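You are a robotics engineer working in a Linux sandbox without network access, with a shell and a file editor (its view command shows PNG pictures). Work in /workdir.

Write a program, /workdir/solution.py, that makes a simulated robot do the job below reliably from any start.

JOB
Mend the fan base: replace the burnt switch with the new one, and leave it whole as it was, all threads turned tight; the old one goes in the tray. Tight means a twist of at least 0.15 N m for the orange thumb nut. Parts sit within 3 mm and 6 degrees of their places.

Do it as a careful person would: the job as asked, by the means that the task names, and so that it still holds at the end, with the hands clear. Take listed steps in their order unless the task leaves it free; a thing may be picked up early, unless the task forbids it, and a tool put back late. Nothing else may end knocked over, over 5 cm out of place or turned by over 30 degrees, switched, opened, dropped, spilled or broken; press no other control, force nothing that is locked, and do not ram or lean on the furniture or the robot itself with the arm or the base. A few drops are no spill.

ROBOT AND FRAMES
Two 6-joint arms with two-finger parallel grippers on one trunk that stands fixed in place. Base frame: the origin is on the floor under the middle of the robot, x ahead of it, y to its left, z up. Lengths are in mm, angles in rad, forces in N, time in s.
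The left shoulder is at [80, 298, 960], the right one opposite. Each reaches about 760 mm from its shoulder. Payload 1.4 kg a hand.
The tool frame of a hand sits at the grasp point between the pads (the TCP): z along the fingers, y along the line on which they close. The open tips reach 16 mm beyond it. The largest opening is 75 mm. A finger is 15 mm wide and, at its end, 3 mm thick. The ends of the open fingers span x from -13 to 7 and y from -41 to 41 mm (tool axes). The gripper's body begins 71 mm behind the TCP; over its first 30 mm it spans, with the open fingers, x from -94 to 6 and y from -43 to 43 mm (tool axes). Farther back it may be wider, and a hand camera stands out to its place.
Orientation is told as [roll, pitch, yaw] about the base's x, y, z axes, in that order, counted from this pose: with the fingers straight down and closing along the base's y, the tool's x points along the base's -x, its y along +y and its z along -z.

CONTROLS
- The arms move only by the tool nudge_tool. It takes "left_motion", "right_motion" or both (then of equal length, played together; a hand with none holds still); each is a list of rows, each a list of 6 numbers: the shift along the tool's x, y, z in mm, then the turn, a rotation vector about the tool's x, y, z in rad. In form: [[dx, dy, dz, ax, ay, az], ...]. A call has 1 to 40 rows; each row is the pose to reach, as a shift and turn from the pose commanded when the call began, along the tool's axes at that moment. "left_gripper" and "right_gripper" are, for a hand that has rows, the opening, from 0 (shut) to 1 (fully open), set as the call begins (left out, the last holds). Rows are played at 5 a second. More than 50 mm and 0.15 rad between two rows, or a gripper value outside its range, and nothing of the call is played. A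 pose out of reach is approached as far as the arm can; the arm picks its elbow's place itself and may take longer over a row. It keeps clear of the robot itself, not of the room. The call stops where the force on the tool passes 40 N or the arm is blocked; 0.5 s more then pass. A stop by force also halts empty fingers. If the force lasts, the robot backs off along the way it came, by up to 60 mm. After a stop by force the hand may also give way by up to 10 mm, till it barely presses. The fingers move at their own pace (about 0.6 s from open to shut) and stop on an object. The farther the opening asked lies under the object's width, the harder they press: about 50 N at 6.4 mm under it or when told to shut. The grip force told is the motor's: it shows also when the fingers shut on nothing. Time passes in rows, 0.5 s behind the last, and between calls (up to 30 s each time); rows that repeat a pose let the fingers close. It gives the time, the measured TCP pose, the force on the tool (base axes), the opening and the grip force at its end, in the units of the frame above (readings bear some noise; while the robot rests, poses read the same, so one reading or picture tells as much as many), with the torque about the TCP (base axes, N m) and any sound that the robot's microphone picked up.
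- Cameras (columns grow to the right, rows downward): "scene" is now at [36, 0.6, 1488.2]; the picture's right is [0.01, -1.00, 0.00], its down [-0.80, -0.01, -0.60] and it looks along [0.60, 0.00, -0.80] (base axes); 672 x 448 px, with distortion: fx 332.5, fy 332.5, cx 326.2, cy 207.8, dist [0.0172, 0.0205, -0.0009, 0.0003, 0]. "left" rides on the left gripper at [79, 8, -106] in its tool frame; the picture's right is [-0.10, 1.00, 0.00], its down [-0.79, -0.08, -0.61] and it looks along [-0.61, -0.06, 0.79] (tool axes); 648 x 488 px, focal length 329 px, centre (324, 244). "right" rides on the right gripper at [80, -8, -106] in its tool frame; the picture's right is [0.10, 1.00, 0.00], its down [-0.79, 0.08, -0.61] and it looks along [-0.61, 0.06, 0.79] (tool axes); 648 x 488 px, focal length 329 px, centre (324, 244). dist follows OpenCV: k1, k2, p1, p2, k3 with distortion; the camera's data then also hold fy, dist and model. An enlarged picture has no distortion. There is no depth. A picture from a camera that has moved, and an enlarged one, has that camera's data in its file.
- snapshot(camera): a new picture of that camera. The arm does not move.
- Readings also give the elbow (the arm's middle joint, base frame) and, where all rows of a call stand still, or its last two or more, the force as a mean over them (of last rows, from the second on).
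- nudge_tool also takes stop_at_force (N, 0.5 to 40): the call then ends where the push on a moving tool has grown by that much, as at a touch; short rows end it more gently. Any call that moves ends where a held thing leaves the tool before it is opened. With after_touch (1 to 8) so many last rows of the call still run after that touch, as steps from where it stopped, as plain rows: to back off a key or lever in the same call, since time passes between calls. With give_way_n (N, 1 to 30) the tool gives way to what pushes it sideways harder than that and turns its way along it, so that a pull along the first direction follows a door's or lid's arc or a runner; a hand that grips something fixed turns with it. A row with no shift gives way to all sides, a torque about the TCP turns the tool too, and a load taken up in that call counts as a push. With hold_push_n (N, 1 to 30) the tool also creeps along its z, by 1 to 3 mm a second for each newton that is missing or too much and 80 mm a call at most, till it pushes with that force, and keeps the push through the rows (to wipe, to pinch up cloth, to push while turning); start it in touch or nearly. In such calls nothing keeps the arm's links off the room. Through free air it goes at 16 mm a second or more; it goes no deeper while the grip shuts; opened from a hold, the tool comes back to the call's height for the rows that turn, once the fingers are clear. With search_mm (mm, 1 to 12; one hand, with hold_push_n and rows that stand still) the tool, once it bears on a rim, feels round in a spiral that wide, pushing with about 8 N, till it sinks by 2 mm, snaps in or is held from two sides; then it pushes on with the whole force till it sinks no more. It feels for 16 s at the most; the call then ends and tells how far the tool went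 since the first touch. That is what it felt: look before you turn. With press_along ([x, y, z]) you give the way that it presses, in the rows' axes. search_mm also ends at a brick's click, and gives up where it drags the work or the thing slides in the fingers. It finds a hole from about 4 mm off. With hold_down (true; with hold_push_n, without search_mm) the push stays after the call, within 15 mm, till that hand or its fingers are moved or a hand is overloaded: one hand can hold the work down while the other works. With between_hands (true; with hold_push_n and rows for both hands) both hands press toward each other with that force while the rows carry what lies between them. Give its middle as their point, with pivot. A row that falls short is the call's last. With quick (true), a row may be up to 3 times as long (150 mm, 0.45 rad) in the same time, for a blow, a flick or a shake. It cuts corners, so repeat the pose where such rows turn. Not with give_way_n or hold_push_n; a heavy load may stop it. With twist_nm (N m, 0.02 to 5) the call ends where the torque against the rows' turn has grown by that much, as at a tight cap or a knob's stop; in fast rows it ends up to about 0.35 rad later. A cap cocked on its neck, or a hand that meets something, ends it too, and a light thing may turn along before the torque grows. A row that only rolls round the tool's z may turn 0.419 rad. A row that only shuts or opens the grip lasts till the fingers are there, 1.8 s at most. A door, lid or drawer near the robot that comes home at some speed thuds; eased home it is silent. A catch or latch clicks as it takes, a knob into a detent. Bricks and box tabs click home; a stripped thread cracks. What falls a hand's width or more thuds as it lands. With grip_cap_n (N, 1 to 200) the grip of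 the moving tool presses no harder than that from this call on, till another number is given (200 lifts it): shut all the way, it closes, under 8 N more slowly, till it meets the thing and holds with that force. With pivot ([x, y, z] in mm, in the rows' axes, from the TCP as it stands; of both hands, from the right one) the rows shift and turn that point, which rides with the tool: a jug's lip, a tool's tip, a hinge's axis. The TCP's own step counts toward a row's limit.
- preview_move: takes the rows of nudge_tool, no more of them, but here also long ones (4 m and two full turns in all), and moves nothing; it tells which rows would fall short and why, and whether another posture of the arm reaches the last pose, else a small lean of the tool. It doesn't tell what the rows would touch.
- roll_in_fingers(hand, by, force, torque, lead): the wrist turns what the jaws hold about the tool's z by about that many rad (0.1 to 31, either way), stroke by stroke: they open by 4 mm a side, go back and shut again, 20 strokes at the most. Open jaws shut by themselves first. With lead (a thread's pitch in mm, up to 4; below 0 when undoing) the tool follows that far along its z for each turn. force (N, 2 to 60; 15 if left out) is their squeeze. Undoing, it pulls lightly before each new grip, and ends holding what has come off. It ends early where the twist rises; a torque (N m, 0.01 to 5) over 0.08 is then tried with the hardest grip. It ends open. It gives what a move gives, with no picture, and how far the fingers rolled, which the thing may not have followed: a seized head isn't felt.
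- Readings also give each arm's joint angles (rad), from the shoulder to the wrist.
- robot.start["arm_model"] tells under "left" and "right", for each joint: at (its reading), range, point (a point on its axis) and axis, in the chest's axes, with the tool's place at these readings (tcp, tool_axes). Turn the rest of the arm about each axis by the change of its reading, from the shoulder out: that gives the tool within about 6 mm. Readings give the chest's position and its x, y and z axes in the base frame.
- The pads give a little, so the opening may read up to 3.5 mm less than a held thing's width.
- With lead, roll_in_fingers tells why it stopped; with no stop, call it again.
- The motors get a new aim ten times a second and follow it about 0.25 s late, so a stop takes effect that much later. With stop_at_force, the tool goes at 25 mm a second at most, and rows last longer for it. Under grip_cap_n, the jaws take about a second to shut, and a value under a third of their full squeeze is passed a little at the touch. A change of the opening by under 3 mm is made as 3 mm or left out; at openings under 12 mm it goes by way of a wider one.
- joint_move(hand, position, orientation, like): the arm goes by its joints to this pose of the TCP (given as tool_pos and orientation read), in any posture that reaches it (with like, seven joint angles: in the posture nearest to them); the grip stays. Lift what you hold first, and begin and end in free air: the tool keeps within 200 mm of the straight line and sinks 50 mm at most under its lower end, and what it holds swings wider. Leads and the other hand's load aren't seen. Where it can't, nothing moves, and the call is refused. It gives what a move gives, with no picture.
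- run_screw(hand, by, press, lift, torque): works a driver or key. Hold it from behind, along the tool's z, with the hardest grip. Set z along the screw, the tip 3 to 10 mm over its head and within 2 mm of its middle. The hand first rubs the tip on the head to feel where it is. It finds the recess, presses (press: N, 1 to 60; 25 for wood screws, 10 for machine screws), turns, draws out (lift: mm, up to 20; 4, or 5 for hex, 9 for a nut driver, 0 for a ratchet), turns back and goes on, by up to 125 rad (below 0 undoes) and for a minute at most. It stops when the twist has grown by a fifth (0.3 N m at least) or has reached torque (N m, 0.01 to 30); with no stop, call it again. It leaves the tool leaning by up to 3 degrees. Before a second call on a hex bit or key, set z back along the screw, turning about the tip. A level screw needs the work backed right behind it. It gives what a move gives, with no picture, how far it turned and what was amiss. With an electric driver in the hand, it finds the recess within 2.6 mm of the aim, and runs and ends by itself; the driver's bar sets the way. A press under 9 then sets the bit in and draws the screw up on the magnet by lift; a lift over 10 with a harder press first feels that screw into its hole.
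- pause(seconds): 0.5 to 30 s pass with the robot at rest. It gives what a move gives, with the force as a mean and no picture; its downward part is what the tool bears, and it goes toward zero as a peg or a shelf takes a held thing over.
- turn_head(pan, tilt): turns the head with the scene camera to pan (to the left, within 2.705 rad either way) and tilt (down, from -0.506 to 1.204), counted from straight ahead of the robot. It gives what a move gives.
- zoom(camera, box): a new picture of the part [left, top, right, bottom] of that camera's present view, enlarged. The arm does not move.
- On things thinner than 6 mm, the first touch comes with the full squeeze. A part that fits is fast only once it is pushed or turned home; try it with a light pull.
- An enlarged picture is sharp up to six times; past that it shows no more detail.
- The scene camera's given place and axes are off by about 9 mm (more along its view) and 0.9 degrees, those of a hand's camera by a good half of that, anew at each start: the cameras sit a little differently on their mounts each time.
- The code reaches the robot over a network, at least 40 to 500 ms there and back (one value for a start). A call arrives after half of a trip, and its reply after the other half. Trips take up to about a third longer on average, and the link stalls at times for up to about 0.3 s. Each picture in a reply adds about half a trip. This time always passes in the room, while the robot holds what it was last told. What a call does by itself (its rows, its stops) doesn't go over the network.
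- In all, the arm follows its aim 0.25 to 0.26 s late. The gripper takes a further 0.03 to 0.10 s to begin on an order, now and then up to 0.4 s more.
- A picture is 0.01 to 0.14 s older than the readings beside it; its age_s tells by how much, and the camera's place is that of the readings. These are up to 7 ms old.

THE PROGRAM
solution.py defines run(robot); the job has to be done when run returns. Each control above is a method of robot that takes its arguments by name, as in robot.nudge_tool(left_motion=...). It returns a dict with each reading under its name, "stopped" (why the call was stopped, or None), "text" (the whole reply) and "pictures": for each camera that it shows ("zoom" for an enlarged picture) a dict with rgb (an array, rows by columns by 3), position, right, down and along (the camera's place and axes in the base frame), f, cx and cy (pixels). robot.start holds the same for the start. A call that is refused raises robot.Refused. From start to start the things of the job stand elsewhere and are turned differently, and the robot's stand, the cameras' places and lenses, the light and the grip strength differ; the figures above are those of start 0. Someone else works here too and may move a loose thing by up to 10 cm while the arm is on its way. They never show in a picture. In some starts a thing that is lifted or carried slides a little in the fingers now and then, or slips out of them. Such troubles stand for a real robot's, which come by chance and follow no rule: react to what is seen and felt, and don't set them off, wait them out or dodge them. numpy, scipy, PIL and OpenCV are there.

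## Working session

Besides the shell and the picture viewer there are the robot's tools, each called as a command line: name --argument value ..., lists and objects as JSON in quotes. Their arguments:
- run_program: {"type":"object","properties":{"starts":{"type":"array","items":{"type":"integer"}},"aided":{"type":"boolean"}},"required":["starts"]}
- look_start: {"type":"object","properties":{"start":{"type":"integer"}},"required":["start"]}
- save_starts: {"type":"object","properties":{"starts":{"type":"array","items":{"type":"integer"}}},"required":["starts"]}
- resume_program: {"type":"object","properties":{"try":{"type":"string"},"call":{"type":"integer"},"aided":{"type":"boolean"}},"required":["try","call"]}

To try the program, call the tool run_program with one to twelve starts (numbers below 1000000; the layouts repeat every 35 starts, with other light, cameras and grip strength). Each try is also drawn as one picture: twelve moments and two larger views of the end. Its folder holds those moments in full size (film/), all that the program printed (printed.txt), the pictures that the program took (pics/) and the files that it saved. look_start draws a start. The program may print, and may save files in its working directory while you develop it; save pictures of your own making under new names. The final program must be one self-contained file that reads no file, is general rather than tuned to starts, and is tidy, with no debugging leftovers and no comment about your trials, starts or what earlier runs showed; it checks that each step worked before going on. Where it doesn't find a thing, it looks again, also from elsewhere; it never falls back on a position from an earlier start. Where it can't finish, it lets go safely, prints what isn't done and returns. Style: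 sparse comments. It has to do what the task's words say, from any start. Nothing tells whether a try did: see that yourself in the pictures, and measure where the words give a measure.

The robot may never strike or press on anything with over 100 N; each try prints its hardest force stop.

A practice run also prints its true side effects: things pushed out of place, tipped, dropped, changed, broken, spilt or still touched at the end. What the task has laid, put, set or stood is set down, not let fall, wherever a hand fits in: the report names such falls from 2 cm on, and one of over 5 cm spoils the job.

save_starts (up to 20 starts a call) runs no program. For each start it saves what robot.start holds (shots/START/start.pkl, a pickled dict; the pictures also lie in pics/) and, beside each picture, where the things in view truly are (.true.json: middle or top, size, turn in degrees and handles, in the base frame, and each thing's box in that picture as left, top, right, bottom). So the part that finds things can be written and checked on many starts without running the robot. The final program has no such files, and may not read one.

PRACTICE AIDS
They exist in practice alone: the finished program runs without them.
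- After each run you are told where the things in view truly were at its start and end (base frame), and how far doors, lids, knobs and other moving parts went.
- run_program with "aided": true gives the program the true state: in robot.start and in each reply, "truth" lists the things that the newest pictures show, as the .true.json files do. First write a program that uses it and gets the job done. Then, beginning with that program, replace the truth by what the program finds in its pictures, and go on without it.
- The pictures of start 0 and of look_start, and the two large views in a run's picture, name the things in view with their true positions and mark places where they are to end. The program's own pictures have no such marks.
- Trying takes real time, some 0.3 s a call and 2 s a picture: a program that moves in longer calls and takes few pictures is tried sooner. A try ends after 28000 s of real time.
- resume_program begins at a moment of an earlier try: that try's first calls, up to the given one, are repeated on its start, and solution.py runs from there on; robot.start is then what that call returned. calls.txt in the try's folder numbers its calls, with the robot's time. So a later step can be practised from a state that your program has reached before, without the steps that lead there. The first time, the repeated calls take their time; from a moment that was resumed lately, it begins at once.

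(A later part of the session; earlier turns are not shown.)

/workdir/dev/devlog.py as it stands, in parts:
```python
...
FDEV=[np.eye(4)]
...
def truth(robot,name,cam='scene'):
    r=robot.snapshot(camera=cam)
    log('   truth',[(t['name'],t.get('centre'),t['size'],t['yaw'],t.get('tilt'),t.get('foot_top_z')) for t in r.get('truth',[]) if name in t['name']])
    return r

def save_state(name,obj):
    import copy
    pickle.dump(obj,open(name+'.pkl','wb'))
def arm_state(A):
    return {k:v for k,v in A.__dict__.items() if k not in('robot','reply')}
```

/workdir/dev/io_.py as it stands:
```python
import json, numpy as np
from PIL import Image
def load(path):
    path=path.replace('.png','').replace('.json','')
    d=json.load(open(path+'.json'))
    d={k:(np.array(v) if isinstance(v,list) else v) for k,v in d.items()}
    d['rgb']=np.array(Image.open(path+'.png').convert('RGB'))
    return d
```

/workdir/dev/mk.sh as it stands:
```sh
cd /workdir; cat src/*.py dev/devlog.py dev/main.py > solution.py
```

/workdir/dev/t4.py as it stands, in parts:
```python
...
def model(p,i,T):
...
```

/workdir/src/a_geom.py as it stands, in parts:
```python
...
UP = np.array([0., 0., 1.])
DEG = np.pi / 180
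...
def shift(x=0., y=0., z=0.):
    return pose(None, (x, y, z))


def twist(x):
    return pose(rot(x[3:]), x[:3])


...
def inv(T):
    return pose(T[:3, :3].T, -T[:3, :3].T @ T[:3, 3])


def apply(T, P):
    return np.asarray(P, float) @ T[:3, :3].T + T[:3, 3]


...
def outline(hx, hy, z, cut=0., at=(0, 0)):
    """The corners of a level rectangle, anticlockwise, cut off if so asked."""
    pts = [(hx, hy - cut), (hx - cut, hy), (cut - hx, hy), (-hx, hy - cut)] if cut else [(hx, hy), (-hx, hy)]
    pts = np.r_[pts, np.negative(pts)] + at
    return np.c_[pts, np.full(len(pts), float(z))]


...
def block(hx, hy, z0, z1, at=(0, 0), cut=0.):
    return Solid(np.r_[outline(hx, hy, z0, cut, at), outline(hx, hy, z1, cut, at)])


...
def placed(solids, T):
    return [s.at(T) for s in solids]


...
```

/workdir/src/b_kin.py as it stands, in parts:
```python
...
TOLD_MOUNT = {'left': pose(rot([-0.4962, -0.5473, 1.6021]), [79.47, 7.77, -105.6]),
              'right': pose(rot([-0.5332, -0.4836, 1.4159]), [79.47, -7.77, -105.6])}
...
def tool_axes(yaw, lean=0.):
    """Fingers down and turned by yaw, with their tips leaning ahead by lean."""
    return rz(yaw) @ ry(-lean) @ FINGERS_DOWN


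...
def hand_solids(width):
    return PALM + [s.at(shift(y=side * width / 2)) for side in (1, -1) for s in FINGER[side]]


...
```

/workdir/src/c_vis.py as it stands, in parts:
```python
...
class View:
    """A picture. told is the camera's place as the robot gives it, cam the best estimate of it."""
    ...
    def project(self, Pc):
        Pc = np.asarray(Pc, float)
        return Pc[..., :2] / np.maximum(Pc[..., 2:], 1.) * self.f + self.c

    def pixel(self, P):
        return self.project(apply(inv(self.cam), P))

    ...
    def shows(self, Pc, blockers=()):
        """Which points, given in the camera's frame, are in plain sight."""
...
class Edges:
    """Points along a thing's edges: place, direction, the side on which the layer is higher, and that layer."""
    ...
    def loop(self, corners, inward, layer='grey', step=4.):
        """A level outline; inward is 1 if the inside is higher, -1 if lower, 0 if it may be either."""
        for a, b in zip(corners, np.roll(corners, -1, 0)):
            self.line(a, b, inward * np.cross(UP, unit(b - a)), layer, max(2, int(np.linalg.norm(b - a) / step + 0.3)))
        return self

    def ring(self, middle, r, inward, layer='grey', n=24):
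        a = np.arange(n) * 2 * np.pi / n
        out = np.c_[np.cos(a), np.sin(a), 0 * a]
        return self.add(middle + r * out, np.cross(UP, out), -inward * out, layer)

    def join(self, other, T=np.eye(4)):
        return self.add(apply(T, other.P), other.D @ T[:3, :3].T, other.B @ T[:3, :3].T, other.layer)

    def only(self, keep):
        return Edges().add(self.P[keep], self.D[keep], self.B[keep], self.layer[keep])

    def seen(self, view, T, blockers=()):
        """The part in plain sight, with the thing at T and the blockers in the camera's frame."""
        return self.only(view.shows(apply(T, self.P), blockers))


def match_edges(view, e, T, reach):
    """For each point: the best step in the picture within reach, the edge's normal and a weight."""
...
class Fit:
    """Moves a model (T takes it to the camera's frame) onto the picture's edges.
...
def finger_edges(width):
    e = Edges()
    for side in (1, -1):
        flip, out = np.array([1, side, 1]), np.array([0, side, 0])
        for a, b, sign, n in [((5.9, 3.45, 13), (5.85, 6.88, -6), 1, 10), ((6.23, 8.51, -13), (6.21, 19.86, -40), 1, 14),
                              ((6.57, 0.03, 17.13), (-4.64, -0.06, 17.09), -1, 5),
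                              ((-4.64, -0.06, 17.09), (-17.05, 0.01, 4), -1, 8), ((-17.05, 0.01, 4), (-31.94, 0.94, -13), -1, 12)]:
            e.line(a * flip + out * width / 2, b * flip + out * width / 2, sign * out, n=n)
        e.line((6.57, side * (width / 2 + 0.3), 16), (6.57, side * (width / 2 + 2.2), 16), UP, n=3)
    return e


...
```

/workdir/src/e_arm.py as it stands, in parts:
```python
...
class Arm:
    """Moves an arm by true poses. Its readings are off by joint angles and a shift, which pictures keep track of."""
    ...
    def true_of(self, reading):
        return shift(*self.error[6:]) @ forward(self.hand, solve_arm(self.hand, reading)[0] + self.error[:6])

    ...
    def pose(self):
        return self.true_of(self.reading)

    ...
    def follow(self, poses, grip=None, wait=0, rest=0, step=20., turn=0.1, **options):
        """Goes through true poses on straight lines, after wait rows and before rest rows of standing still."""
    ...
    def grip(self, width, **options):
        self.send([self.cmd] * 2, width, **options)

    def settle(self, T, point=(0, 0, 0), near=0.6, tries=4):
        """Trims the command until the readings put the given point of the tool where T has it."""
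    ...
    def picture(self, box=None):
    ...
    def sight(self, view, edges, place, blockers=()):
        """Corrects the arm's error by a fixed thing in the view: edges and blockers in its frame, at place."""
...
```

View /workdir/dev/a.png

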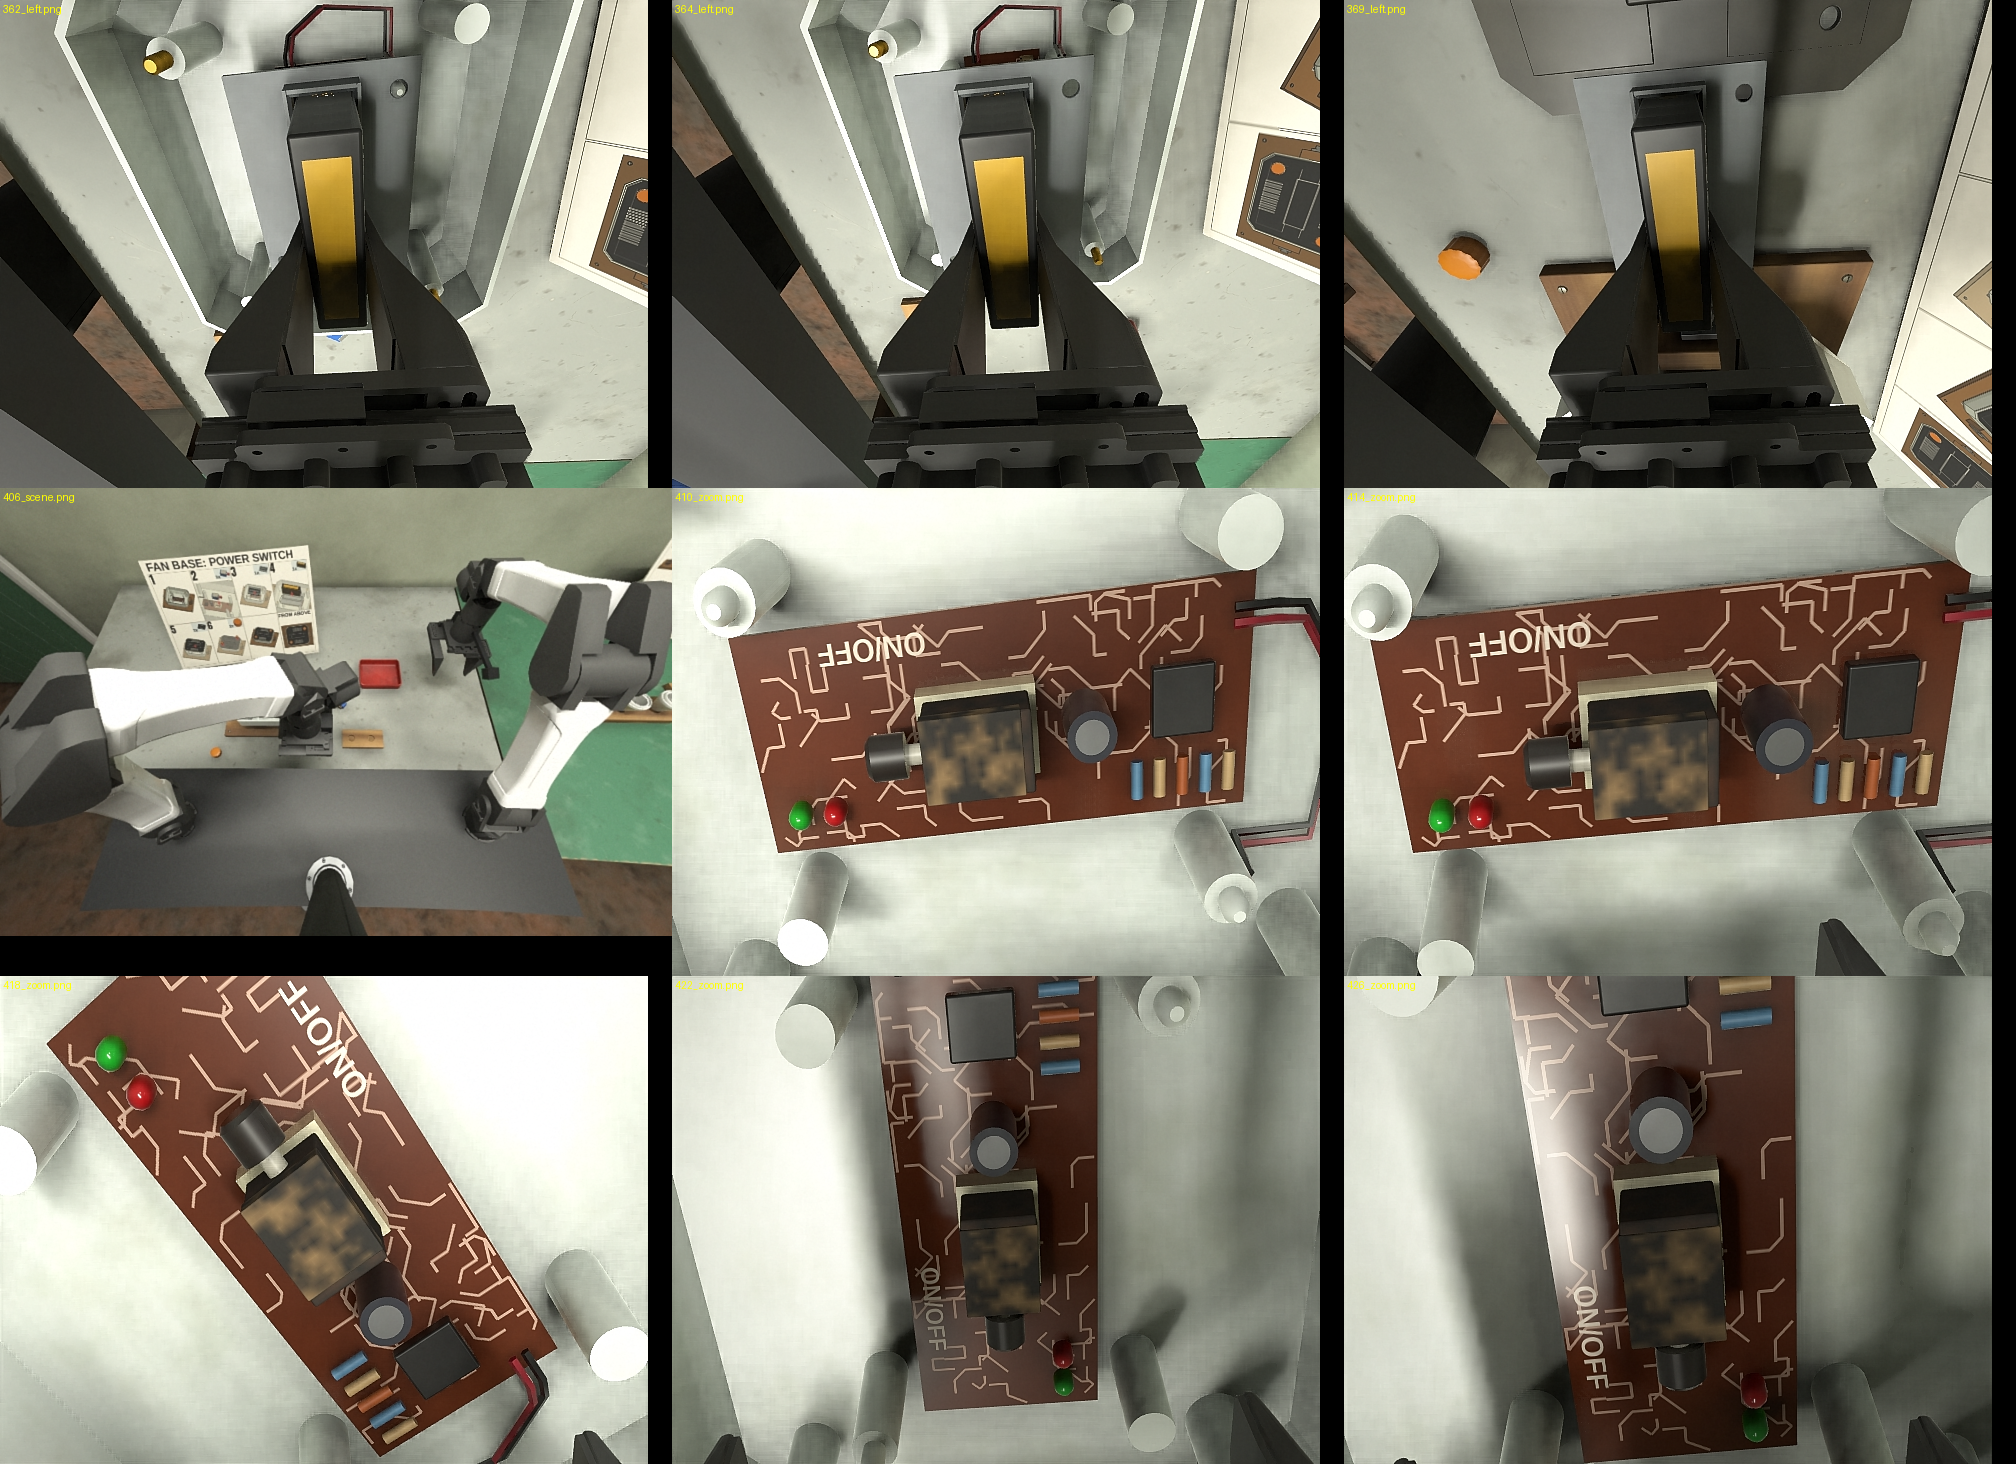

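```bash
cd /workdir
cat > dev/lib.py <<'E'
import sys,glob,json,pickle; sys.path.insert(0,'/workdir/dev')
for _f in sorted(glob.glob('/workdir/src/*.py')): exec(compile(open(_f).read(),_f,'exec'))
from io_ import load
from PIL import Image
np.set_printoptions(precision=2,suppress=True,linewidth=200)
def trace(*a,**k): pass
def log(*a): print(*a)
def draw(view,e,T,sc=2,col=(255,0,255),img=None,r=14):
    if img is None: img=cv2.resize(view.rgb,None,fx=sc,fy=sc,interpolation=cv2.INTER_CUBIC)
    if e is None: return img
    uv=view.project(apply(T,e.P if hasattr(e,'P') else e))
    for u in uv:
        if np.abs(u).max()<1e4: cv2.circle(img,tuple(int(x) for x in np.round(((u+0.5)*sc-0.5)*16)),r,col,-1,cv2.LINE_AA,4)
    return img
def sheet(ims,cols,path='/workdir/dev/a.png'):
    h=max(i.shape[0] for i in ims); w=max(i.shape[1] for i in ims)
    W=np.zeros((h*((len(ims)+cols-1)//cols),w*cols,3),np.uint8)
    for j,i in enumerate(ims): W[h*(j//cols):h*(j//cols)+i.shape[0],w*(j%cols):w*(j%cols)+i.shape[1]]=i
    Image.fromarray(W).save(path)
def ortho(view,T,z,box,sc=5):
    """plane z of the model frame; picture: up = +x, left = +y"""
    x0,x1,y0,y1=box
    ys=y1-(np.arange(int((y1-y0)*sc))+.5)/sc; xs=x1-(np.arange(int((x1-x0)*sc))+.5)/sc
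    Y,X=np.meshgrid(ys,xs); uv=view.project(apply(T,np.dstack([X,Y,0*X+z]))).astype(np.float32)
    im=cv2.remap(view.rgb,uv[...,0],uv[...,1],cv2.INTER_CUBIC)
    st=10
    for x in range(int(np.ceil(x0/st))*st,int(x1)+1,st):
        for y in range(int(np.ceil(y0/st))*st,int(y1)+1,st):
            cv2.circle(im,(int((y1-y)*sc),int((x1-x)*sc)),2 if (x or y) else 4,(0,255,255),-1)
    return im
def ba(views,Ts,model,par,free,reaches,group=None,fix=False,prior=0.02,verbose=True):
    """model(par)->Edges, blockers ; Ts model->camera; views of one group share a pose change"""
    Ts=[T.copy() for T in Ts]; par=dict(par)
    grp=list(range(len(views))) if group is None else group
    n=max(grp)+1; nf=len(free)
    for reach in reaches:
        e,B=model(par)
        K=[v.shows(apply(T,e.P),placed(B,T)) for v,T in zip(views,Ts)]
        M=[match_edges(v,e.only(k),T,reach*min(max(1,v.f/329/1.5),3)) if k.sum() else None for v,T,k in zip(views,Ts,K)]
        for it in range(3):
            e=model(par)[0]; es=[model({**par,k:par[k]+1e-3})[0] for k in free]
            H=np.zeros((6*n+nf,)*2); g=np.zeros(6*n+nf); allr=[]
            for i,(v,T,k,m) in enumerate(zip(views,Ts,K,M)):
                if m is None: allr.append([0]); continue
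                q,nn,w=m
                f=lambda P,TT:((v.project(apply(TT,P[k]))-q)*nn).sum(1)
                r=f(e.P,T); J=[]
                for j in range(6):
                    x=np.zeros(6); x[j]=1e-3 if j<3 else 1e-5
                    J.append((f(e.P,T@twist(x))-r)/x[j])
                for e2 in es: J.append((f(e2.P,T)-r)/1e-3 if len(e2.P)==len(e.P) else 0*r)
                J=np.array(J).T
                ww=w/(1+(r/max(0.4,reach/4)/max(1,v.f/329/2))**2)**2
                idx=np.r_[6*grp[i]:6*grp[i]+6,6*n:6*n+nf]
                H[np.ix_(idx,idx)]+=J.T@(J*ww[:,None]); g[idx]+=J.T@(ww*r); allr.append(r[w>0])
            H+=np.diag(np.r_[np.tile([1e9 if fix else 1e-2]*3+[1e13 if fix else 100]*3,n),[prior]*nf])
            x=-np.linalg.solve(H,g)
            Ts=[T@twist(x[6*grp[i]:6*grp[i]+6]) for i,T in enumerate(Ts)]
            for k,dx in zip(free,x[6*n:]): par[k]+=dx
    if verbose:
        sd=np.sqrt(np.diag(np.linalg.inv(H))[6*n:])*0.4
        print('med res',np.array([np.median(np.abs(r)) for r in allr]))
        print(', '.join(f'{k}={par[k]:.2f}({s:.2f})' for k,s in zip(free,sd)))
    return Ts,par
class FakeRobot:
    def __init__(s,start): s.start=start
def arm_from(path,hand='left'):
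    A=Arm(FakeRobot(pickle.load(open('/workdir/shots/4/start.pkl','rb'))),hand); A.__dict__.update(pickle.load(open(path,'rb'))); return A
def handview(A,path,width):
    v=View(load(path)); v.reading=v.told@inv(TOLD_MOUNT[A.hand]); v.cam=A.true_of(v.reading)@A.mount
    v.hand=placed(hand_solids(width),inv(A.mount)); return v
E
cat > dev/m1.py <<'E'
exec(open('/workdir/dev/lib.py').read())
F=pose(None,[380,150,740])
A=arm_from('runs/011_start4/arm.pkl')
E=Edges().loop(outline(90,100,81,20),1,'pale').loop(outline(87,97,81,18.24),-1,'pale').loop(outline(105,135,12),1,'warm',8)
B=[block(86,96,20,22,cut=18)]
out={}
for run,ns in (('010',[370,372,374,376,378]),('011',[408,412,416,420,424,428])):
    for n in ns:
        v=handview(A,f'runs/{run}_start4/pics/{n}_left',75)
        T=inv(v.cam)@F
        f=Fit(v,E.seen(v,T,placed(B,T)),T,[8,6,4,2,2],(3,3,3,.02,.02,.02)); out[run,n]=(v,f.T); print(n,f.share)
        if run=='011':
            z=handview(A,f'runs/{run}_start4/pics/{n+2}_zoom',75); out[run,n+2]=(z,inv(z.told)@v.told@f.T)
pickle.dump({k:T for k,(v,T) in out.items()},open('dev/m1.pkl','wb'))
sheet([ortho(*out['010',n],z,(-90,90,-100,100),3.3) for z in (63,76) for n in (370,374,376)]+[ortho(*out['011',n],60,(-90,90,-100,100),3.3) for n in (408,416,420)],3)
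E
python3 dev/m1.py
```

```text
370 0.8281786941580757
372 0.7142857142857143
374 0.7224199288256228
376 0.8236994219653179
378 0.7098976109215017
408 0.8191881918819188
412 0.6322314049586777
416 0.657439446366782
420 0.7158671586715867
424 0.7058823529411765
428 0.6690391459074733
```

View /workdir/dev/a.png

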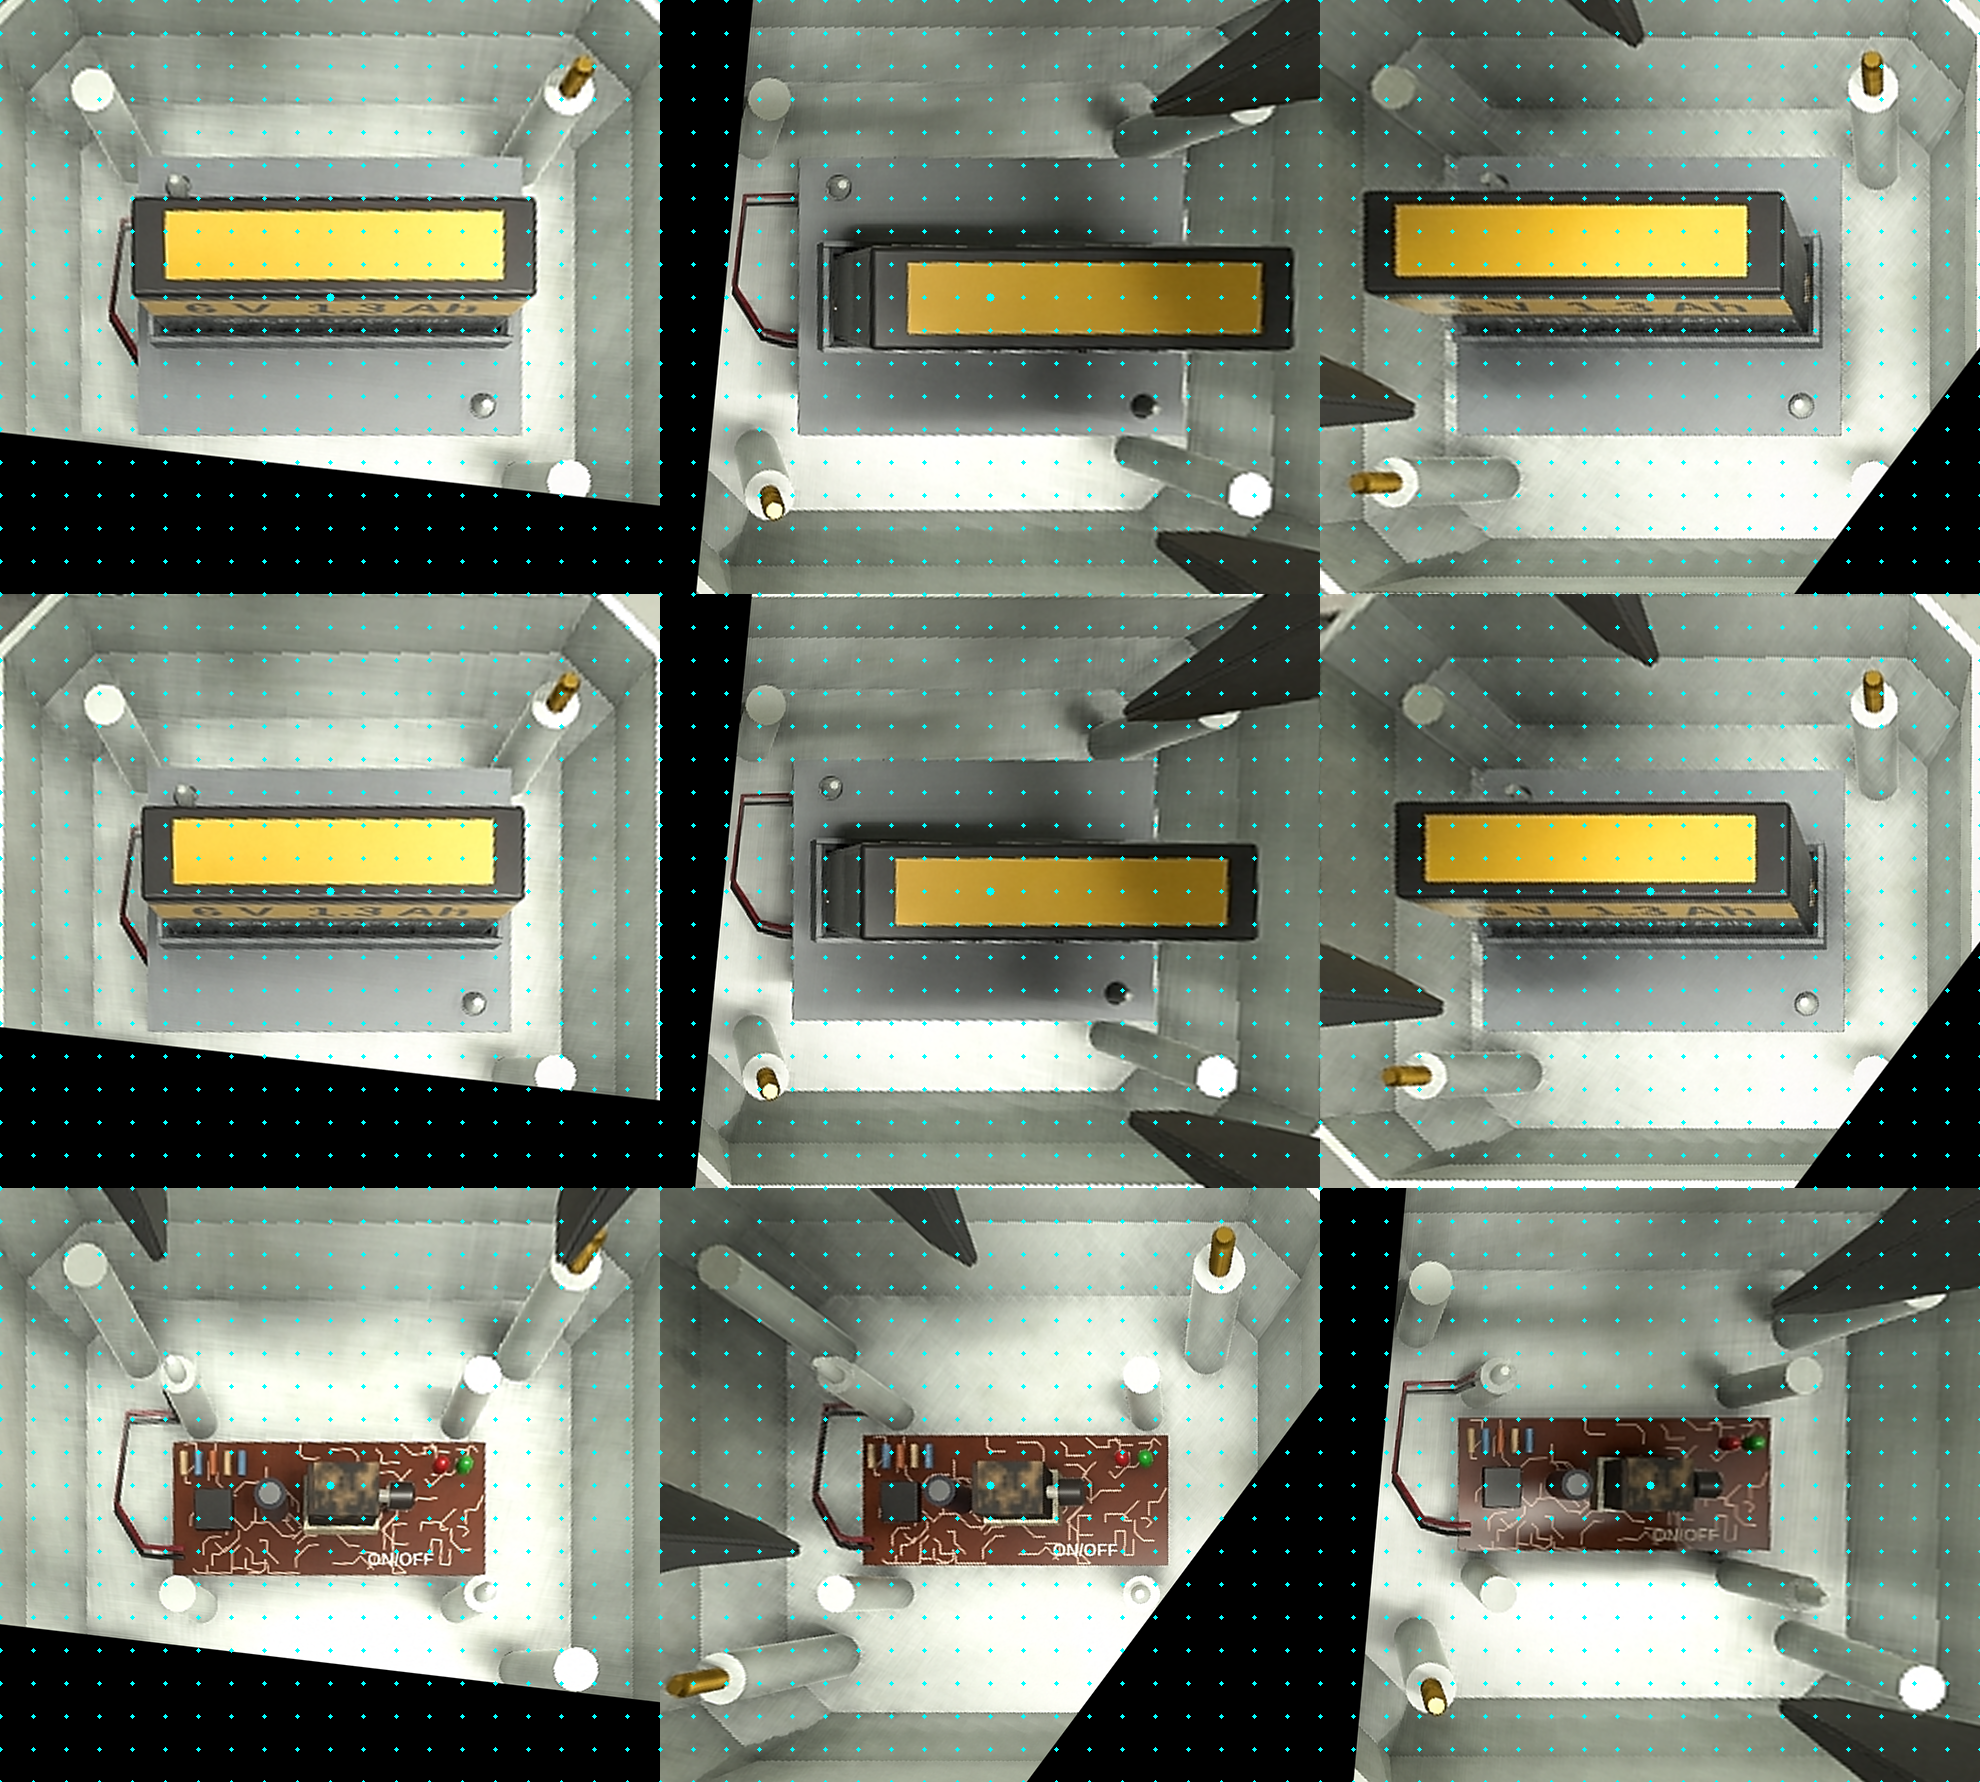

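```bash
cd /workdir && cat > dev/m2.py <<'E'
exec(open('/workdir/dev/lib.py').read())
A=arm_from('runs/011_start4/arm.pkl'); T0=pickle.load(open('dev/m1.pkl','rb'))
V={k:handview(A,f'runs/{k[0]}_start4/pics/{k[1]}_'+('zoom' if k[0]=='011' and k[1]%4==2 else 'left'),75) for k in T0}
def base(p):
    e=Edges().loop(outline(90,100,81,20),1,'pale').loop(outline(p['ix'],p['iy'],81,p['ic']),-1,'pale').loop(outline(105,135,12),1,'warm',8)
    for sx in (1,-1):
        for sy in (1,-1): e.ring(np.array([sx*p['px'],sy*p['py'],p['pz']]),p['pr'],1,'pale',16)
        e.ring(np.array([sx*p['px'],-sx*p['py'],p['sz']]),p['sr'],0,'grey',12)
    return e
P=dict(ix=87,iy=97,ic=18.24,px=56,py=68,pz=76,pr=6,sz=88,sr=2.5,cx=42,cy=58,cz=63,hx=33,hy=46,hr=3.6,lx=8.5,ly=40,lz=115.1,bx=12,by=48.5,bz=115,wx=15.5,wy=52,wz=74)
def m1(p):
    e=base(p).loop(outline(p['cx'],p['cy'],p['cz']),0,'grey').loop(outline(p['lx'],p['ly'],p['lz']),1,'warm').loop(outline(p['wx'],p['wy'],p['wz']),0,'grey')
    for s in (1,-1): e.ring(np.array([s*p['hx'],s*p['hy'],p['cz']]),p['hr'],0,'grey',12)
    return e,[block(86,96,20,22,cut=18),block(11.8,48.3,63,114.5)]
ks=[k for k in V if k[0]=='010']
Ts,P=ba([V[k] for k in ks],[T0[k] for k in ks],m1,P,[k for k in P if k not in('bx','by','bz')],[4,3,2,2,2])
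ims=[draw(V[k],m1(P)[0],T,2)[:700] for k,T in list(zip(ks,Ts))[:2]]
P.update(qx=33,qy=46,qz=60,qr=5.3,ex=23,ey=55,ez=27,ex0=0,ey0=0,tx=8,ty=11,ty0=-4,tz=55,sx=9.5,sy=12.5,sy0=-4,sz2=40,ky=18,kz=45,kr=5,gr=1.3,gz=70)
def m2(p):
    e=base(p).loop(outline(p['ex'],p['ey'],p['ez'],0,(p['ex0'],p['ey0'])),1,'red')
    for sx in (1,-1):
        for sy in (1,-1): e.ring(np.array([sx*p['qx'],sy*p['qy'],p['qz']]),p['qr'],0,'grey',16)
    return e,[block(86,96,20,22,cut=18),block(8,11,40,54,(0,-4))]
ks=[k for k in V if k[0]=='011']
P.update(ez=28)
grp=[(k[1]-408)//4 for k in ks]
Ts,P=ba([V[k] for k in ks],[T0[k] for k in ks],m2,P,'ex ey ez ex0 ey0'.split(),[20,14,8,6],grp,True)
Ts,P=ba([V[k] for k in ks],Ts,m2,P,'ex ey ez ex0 ey0 qx qy qz qr px py pz pr'.split(),[4,3,2,2],grp)
pickle.dump((dict(zip(ks,Ts)),P),open('dev/m2.pkl','wb'))
ims+=[draw(V[k],m2(P)[0],T,2)[:700] for k,T in list(zip(ks,Ts))[:2]]
sheet(ims,2)
E
python3 dev/m2.py
```

```text
Traceback (most recent call last):
  File "/workdir/dev/m2.py", line 16, in <module>
    Ts,P=ba([V[k] for k in ks],[T0[k] for k in ks],m1,P,[k for k in P if k not in('bx','by','bz')],[4,3,2,2,2])
         ~~^^^^^^^^^^^^^^^^^^^^^^^^^^^^^^^^^^^^^^^^^^^^^^^^^^^^^^^^^^^^^^^^^^^^^^^^^^^^^^^^^^^^^^^^^^^^^^^^^^^^
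  File "<string>", line 47, in ba
  File "<string>", line 46, in <lambda>
IndexError: boolean index did not match indexed array along axis 0; size of axis is 794 but size of corresponding boolean axis is 796
```

View /workdir/dev/a.png

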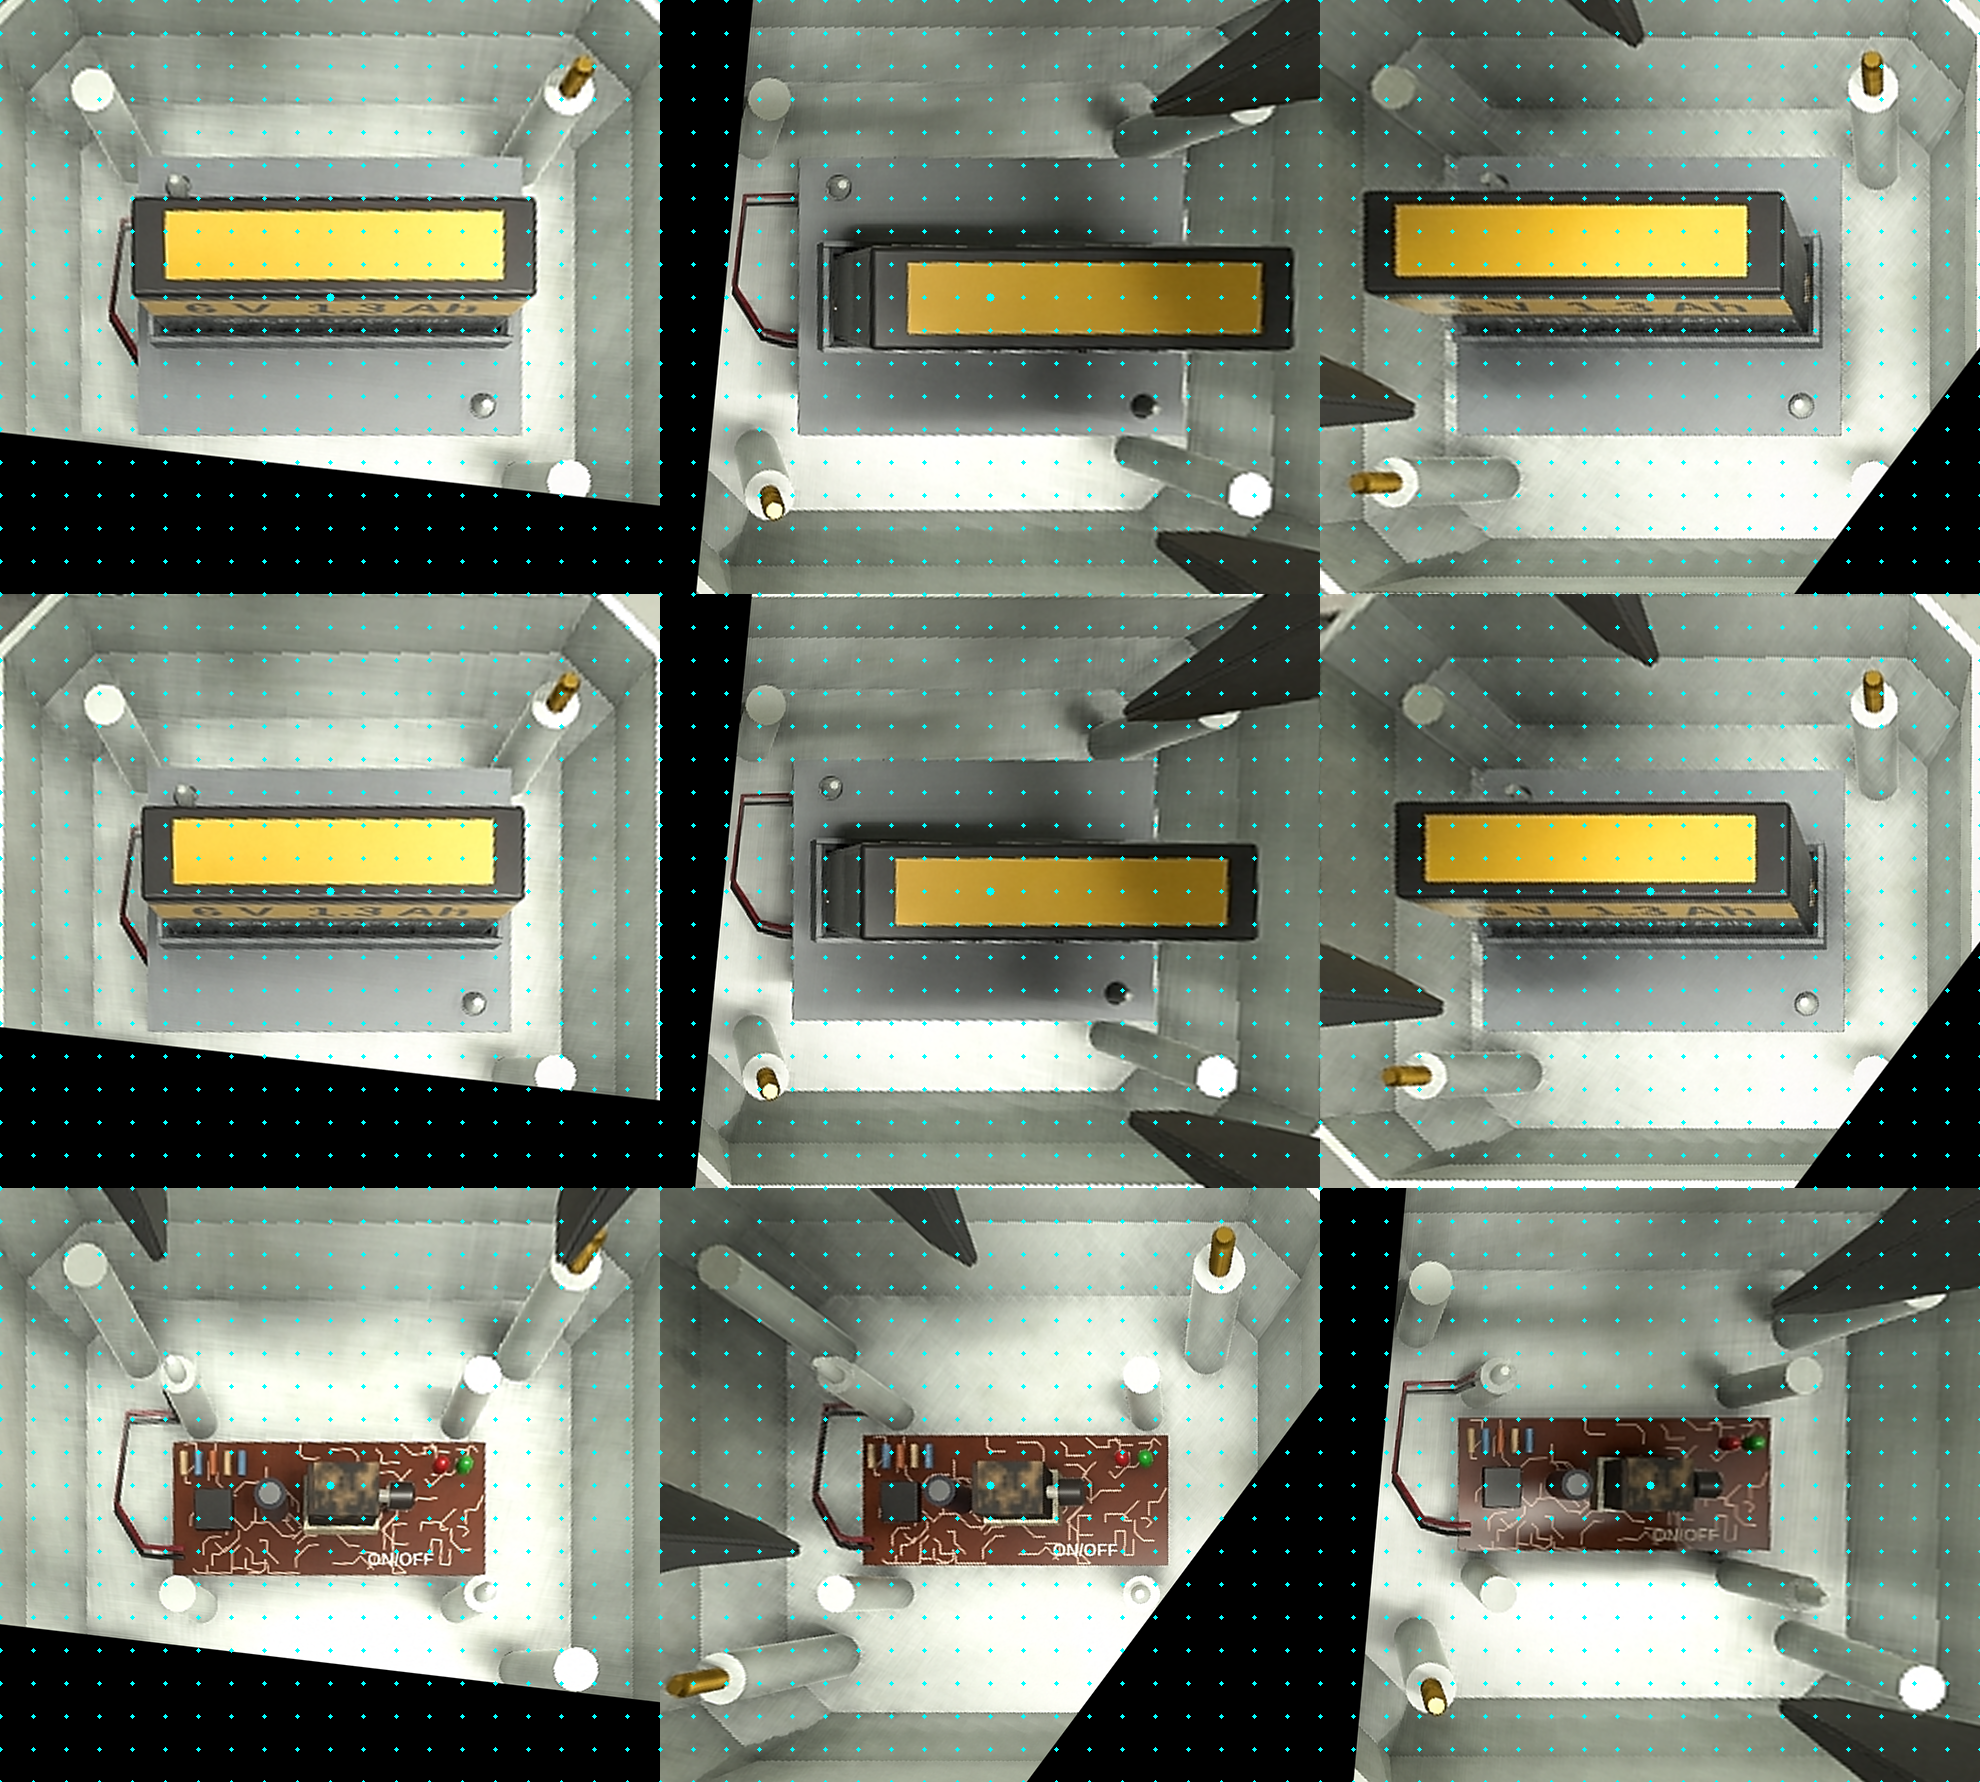

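```bash
cd /workdir && python3 - <<'E'
s=open('dev/lib.py').read()
s=s.replace('''    Ts=[T.copy() for T in Ts]; par=dict(par)
    grp''','''    Ts=[T.copy() for T in Ts]; par=dict(par); model=frozen(model)
    grp''')
s+='''
def frozen(model):
    ns=[]
    def m(p):
        old=Edges.line; i=[0]
        def line(self,a,b,high=(0,0,0),layer='grey',n=8):
            if i[0]>=len(ns): ns.append(n)
            i[0]+=1
            return old(self,a,b,high,layer,ns[i[0]-1])
        Edges.line=line
        try: return model(p)
        finally: Edges.line=old
    return m
'''
open('dev/lib.py','w').write(s)
E
sed -i 's/^sheet(ims,2)/sheet([cv2.resize(i,None,fx=.6,fy=.6,interpolation=cv2.INTER_AREA) for i in ims],2)/' dev/m2.py; python3 dev/m2.py
```

```text
med res [0.09 0.11 0.11 0.09 0.1 ]
ix=86.83(0.02), iy=96.80(0.02), ic=18.39(0.06), px=55.96(0.04), py=67.96(0.04), pz=76.97(0.10), pr=6.03(0.02), sz=89.66(0.14), sr=2.88(0.04), cx=41.98(0.02), cy=57.93(0.04), cz=63.93(0.09), hx=33.07(0.05), hy=45.98(0.05), hr=3.81(0.04), lx=8.11(0.02), ly=40.05(0.04), lz=116.18(0.08), wx=15.32(0.04), wy=52.08(0.07), wz=72.75(0.23)
med res [0.15 0.29 0.56 3.89 0.26 0.31 0.19 0.66 0.24 0.18 0.19 0.28]
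ex=23.05(0.01), ey=54.09(0.02), ez=31.53(0.04), ex0=-0.00(0.01), ey0=-0.07(0.01)
med res [0.09 0.09 0.1  0.15 0.1  0.09 0.17 0.25 0.11 0.12 0.09 0.09]
ex=23.02(0.01), ey=54.00(0.02), ez=31.74(0.07), ex0=-0.01(0.01), ey0=-0.02(0.01), qx=32.98(0.01), qy=45.98(0.02), qz=60.91(0.05), qr=5.50(0.01), px=55.94(0.03), py=67.91(0.03), pz=77.01(0.08), pr=6.02(0.02)
```

```bash
cd /workdir
python3 - <<'E'
s=open('src/c_vis.py').read()
old=s[s.index("        for a, b, sign, n in [((5.9"):s.index("    return e\n\n\ndef find_mount")]
new='''        for a, b, sign, n in [((5.9, 3.45, 11.9), (5.85, 6.88, -7.1), 1, 10), ((6.23, 8.51, -14.1), (6.21, 19.86, -41.1), 1, 14),
                              ((6.57, 0.03, 16), (-4.64, -0.06, 16), -1, 5), ((-4.64, -0.06, 16), (-17.05, 0, 2.9), -1, 8),
                              ((-17.05, 0, 2.9), (-31.94, 0.94, -14.1), -1, 12)]:
            e.line(a * flip + out * width / 2, b * flip + out * width / 2, sign * out, n=n)
        e.line((6.57, side * (width / 2 + 0.3), 14.9), (6.57, side * (width / 2 + 2.2), 14.9), UP, n=3)
'''
open('src/c_vis.py','w').write(s.replace(old,new))
E
cat > dev/main.py <<'E'
BASE_EDGES=Edges().loop(outline(90,100,80,20),1,'pale').loop(outline(86.8,96.8,80,18.4),-1,'pale').loop(outline(105,135,11),1,'warm',8)
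BLOCK=[block(86,96,25,79,cut=18),block(18.5,56,80,121)]
def run(robot):
    F=pose(None,[380,150,740]); FDEV[0]=F
    A=Arm(robot,'left'); A.__dict__.update(pickle.load(open('/workdir/runs/009_start4/arm.pkl','rb'))); A.mount=shift(z=-1.1)@A.mount
    look=lambda B=BLOCK:A.sight(A.picture(),BASE_EDGES,F,B)
    def zoom(p,h=81):
        v=A.picture(); u=v.pixel(p); u=np.clip(u,[h*4/3,h],[648-h*4/3,488-h]); A.picture([u[0]-h*4/3,u[1]-h,u[0]+h*4/3,u[1]+h])
    R=tool_axes(-90*DEG)
    def down(P):
        A.follow([shift(z=6)@P],rest=1)
        for z in (3,0,-3,-6):
            A.follow([shift(z=z)@P],rest=2)
            if A.force[2]>5: break
    T=F@pose(R,[0,0,105]); A.follow([shift(z=80)@T,shift(z=40)@T],grip=60,rest=2); look()
    A.follow([T],rest=1); A.settle(T,tries=2)
    A.grip(0,grip_cap_n=40)
    A.follow([shift(z=60)@T],rest=2)
    P=shift(0,350,-76)@T
    A.follow([shift(0,350,60)@T]); down(P)
    A.grip(65); A.follow([shift(z=170)@P],rest=1); A.picture()
    B=[block(86,96,25,60,cut=18)]
    T=F@pose(R,[0,0,82]); A.follow([shift(z=110)@T,shift(z=60)@T],grip=50,rest=2); look(B); A.settle(shift(z=60)@T,tries=2)
    A.follow([shift(z=6)@T],rest=1); look(B); A.settle(T,tries=3); look(B)
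    A.grip(0,grip_cap_n=200); A.picture()
    for z in (3,6,9,12): A.follow([shift(z=z)@T],rest=2)
    A.follow([shift(z=45)@T],rest=3); A.picture(); truth(robot,'batt')
    P=shift(-170,-30,-60)@T
    A.follow([shift(-170,-30,45)@T]); down(P); A.picture()
    A.grip(50); A.follow([shift(z=150)@P],rest=1); A.picture(); truth(robot,'batt')
    B=[block(86,96,20,22,cut=18)]
    T=F@pose(R,[0,-4,59]); A.follow([shift(z=110)@T,shift(z=40)@T],grip=32,rest=2); look(B); A.settle(shift(z=40)@T,tries=2)
    A.follow([shift(z=5)@T],rest=1); look(B); A.settle(T,tries=3); look(B); zoom(apply(F,[0,-4,45]))
    A.grip(0); zoom(apply(F,[0,-4,45]))
    for z in range(2,22,2): A.follow([shift(z=z)@T],rest=2)
    zoom(apply(F,[0,-4,50]))
    A.follow([shift(z=50)@T],rest=2); look(B); zoom(apply(F,[0,-4,45])); truth(robot,'switch','left')
    T=F@pose(R,[0,-4,130]); A.follow([T])
    P=pose(tool_axes(-60*DEG,0.2),[345,-100,740+27]); A.follow([shift(z=100)@P]); down(P); A.grip(40); A.follow([shift(z=60)@P],rest=2); zoom(P[:3,3]-[0,0,10]); truth(robot,'switch','left')
    S=np.array([375,-29,748.])
    for yaw,lean in ((-130,0),(-90,.3),(-45,.6),(0,.2),(45,0)):
        A.follow([pose(tool_axes(yaw*DEG,lean),S+[0,0,60])],grip=75,rest=2); zoom(S,54)
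    A.follow([shift(z=120)@A.pose])
    for yaw,p in ((0,[20,-20,110]),(60,[20,20,120]),(-90,[0,-20,100]),(-45,[20,-20,120])):
        A.follow([F@pose(tool_axes(yaw*DEG),p)],grip=75,rest=2); look(B); zoom(apply(F,[0,-4,38]),54)
    truth(robot,'switch','left')
    save_state('arm',arm_state(A))
E
sh dev/mk.sh
```

```text
(no output)
```

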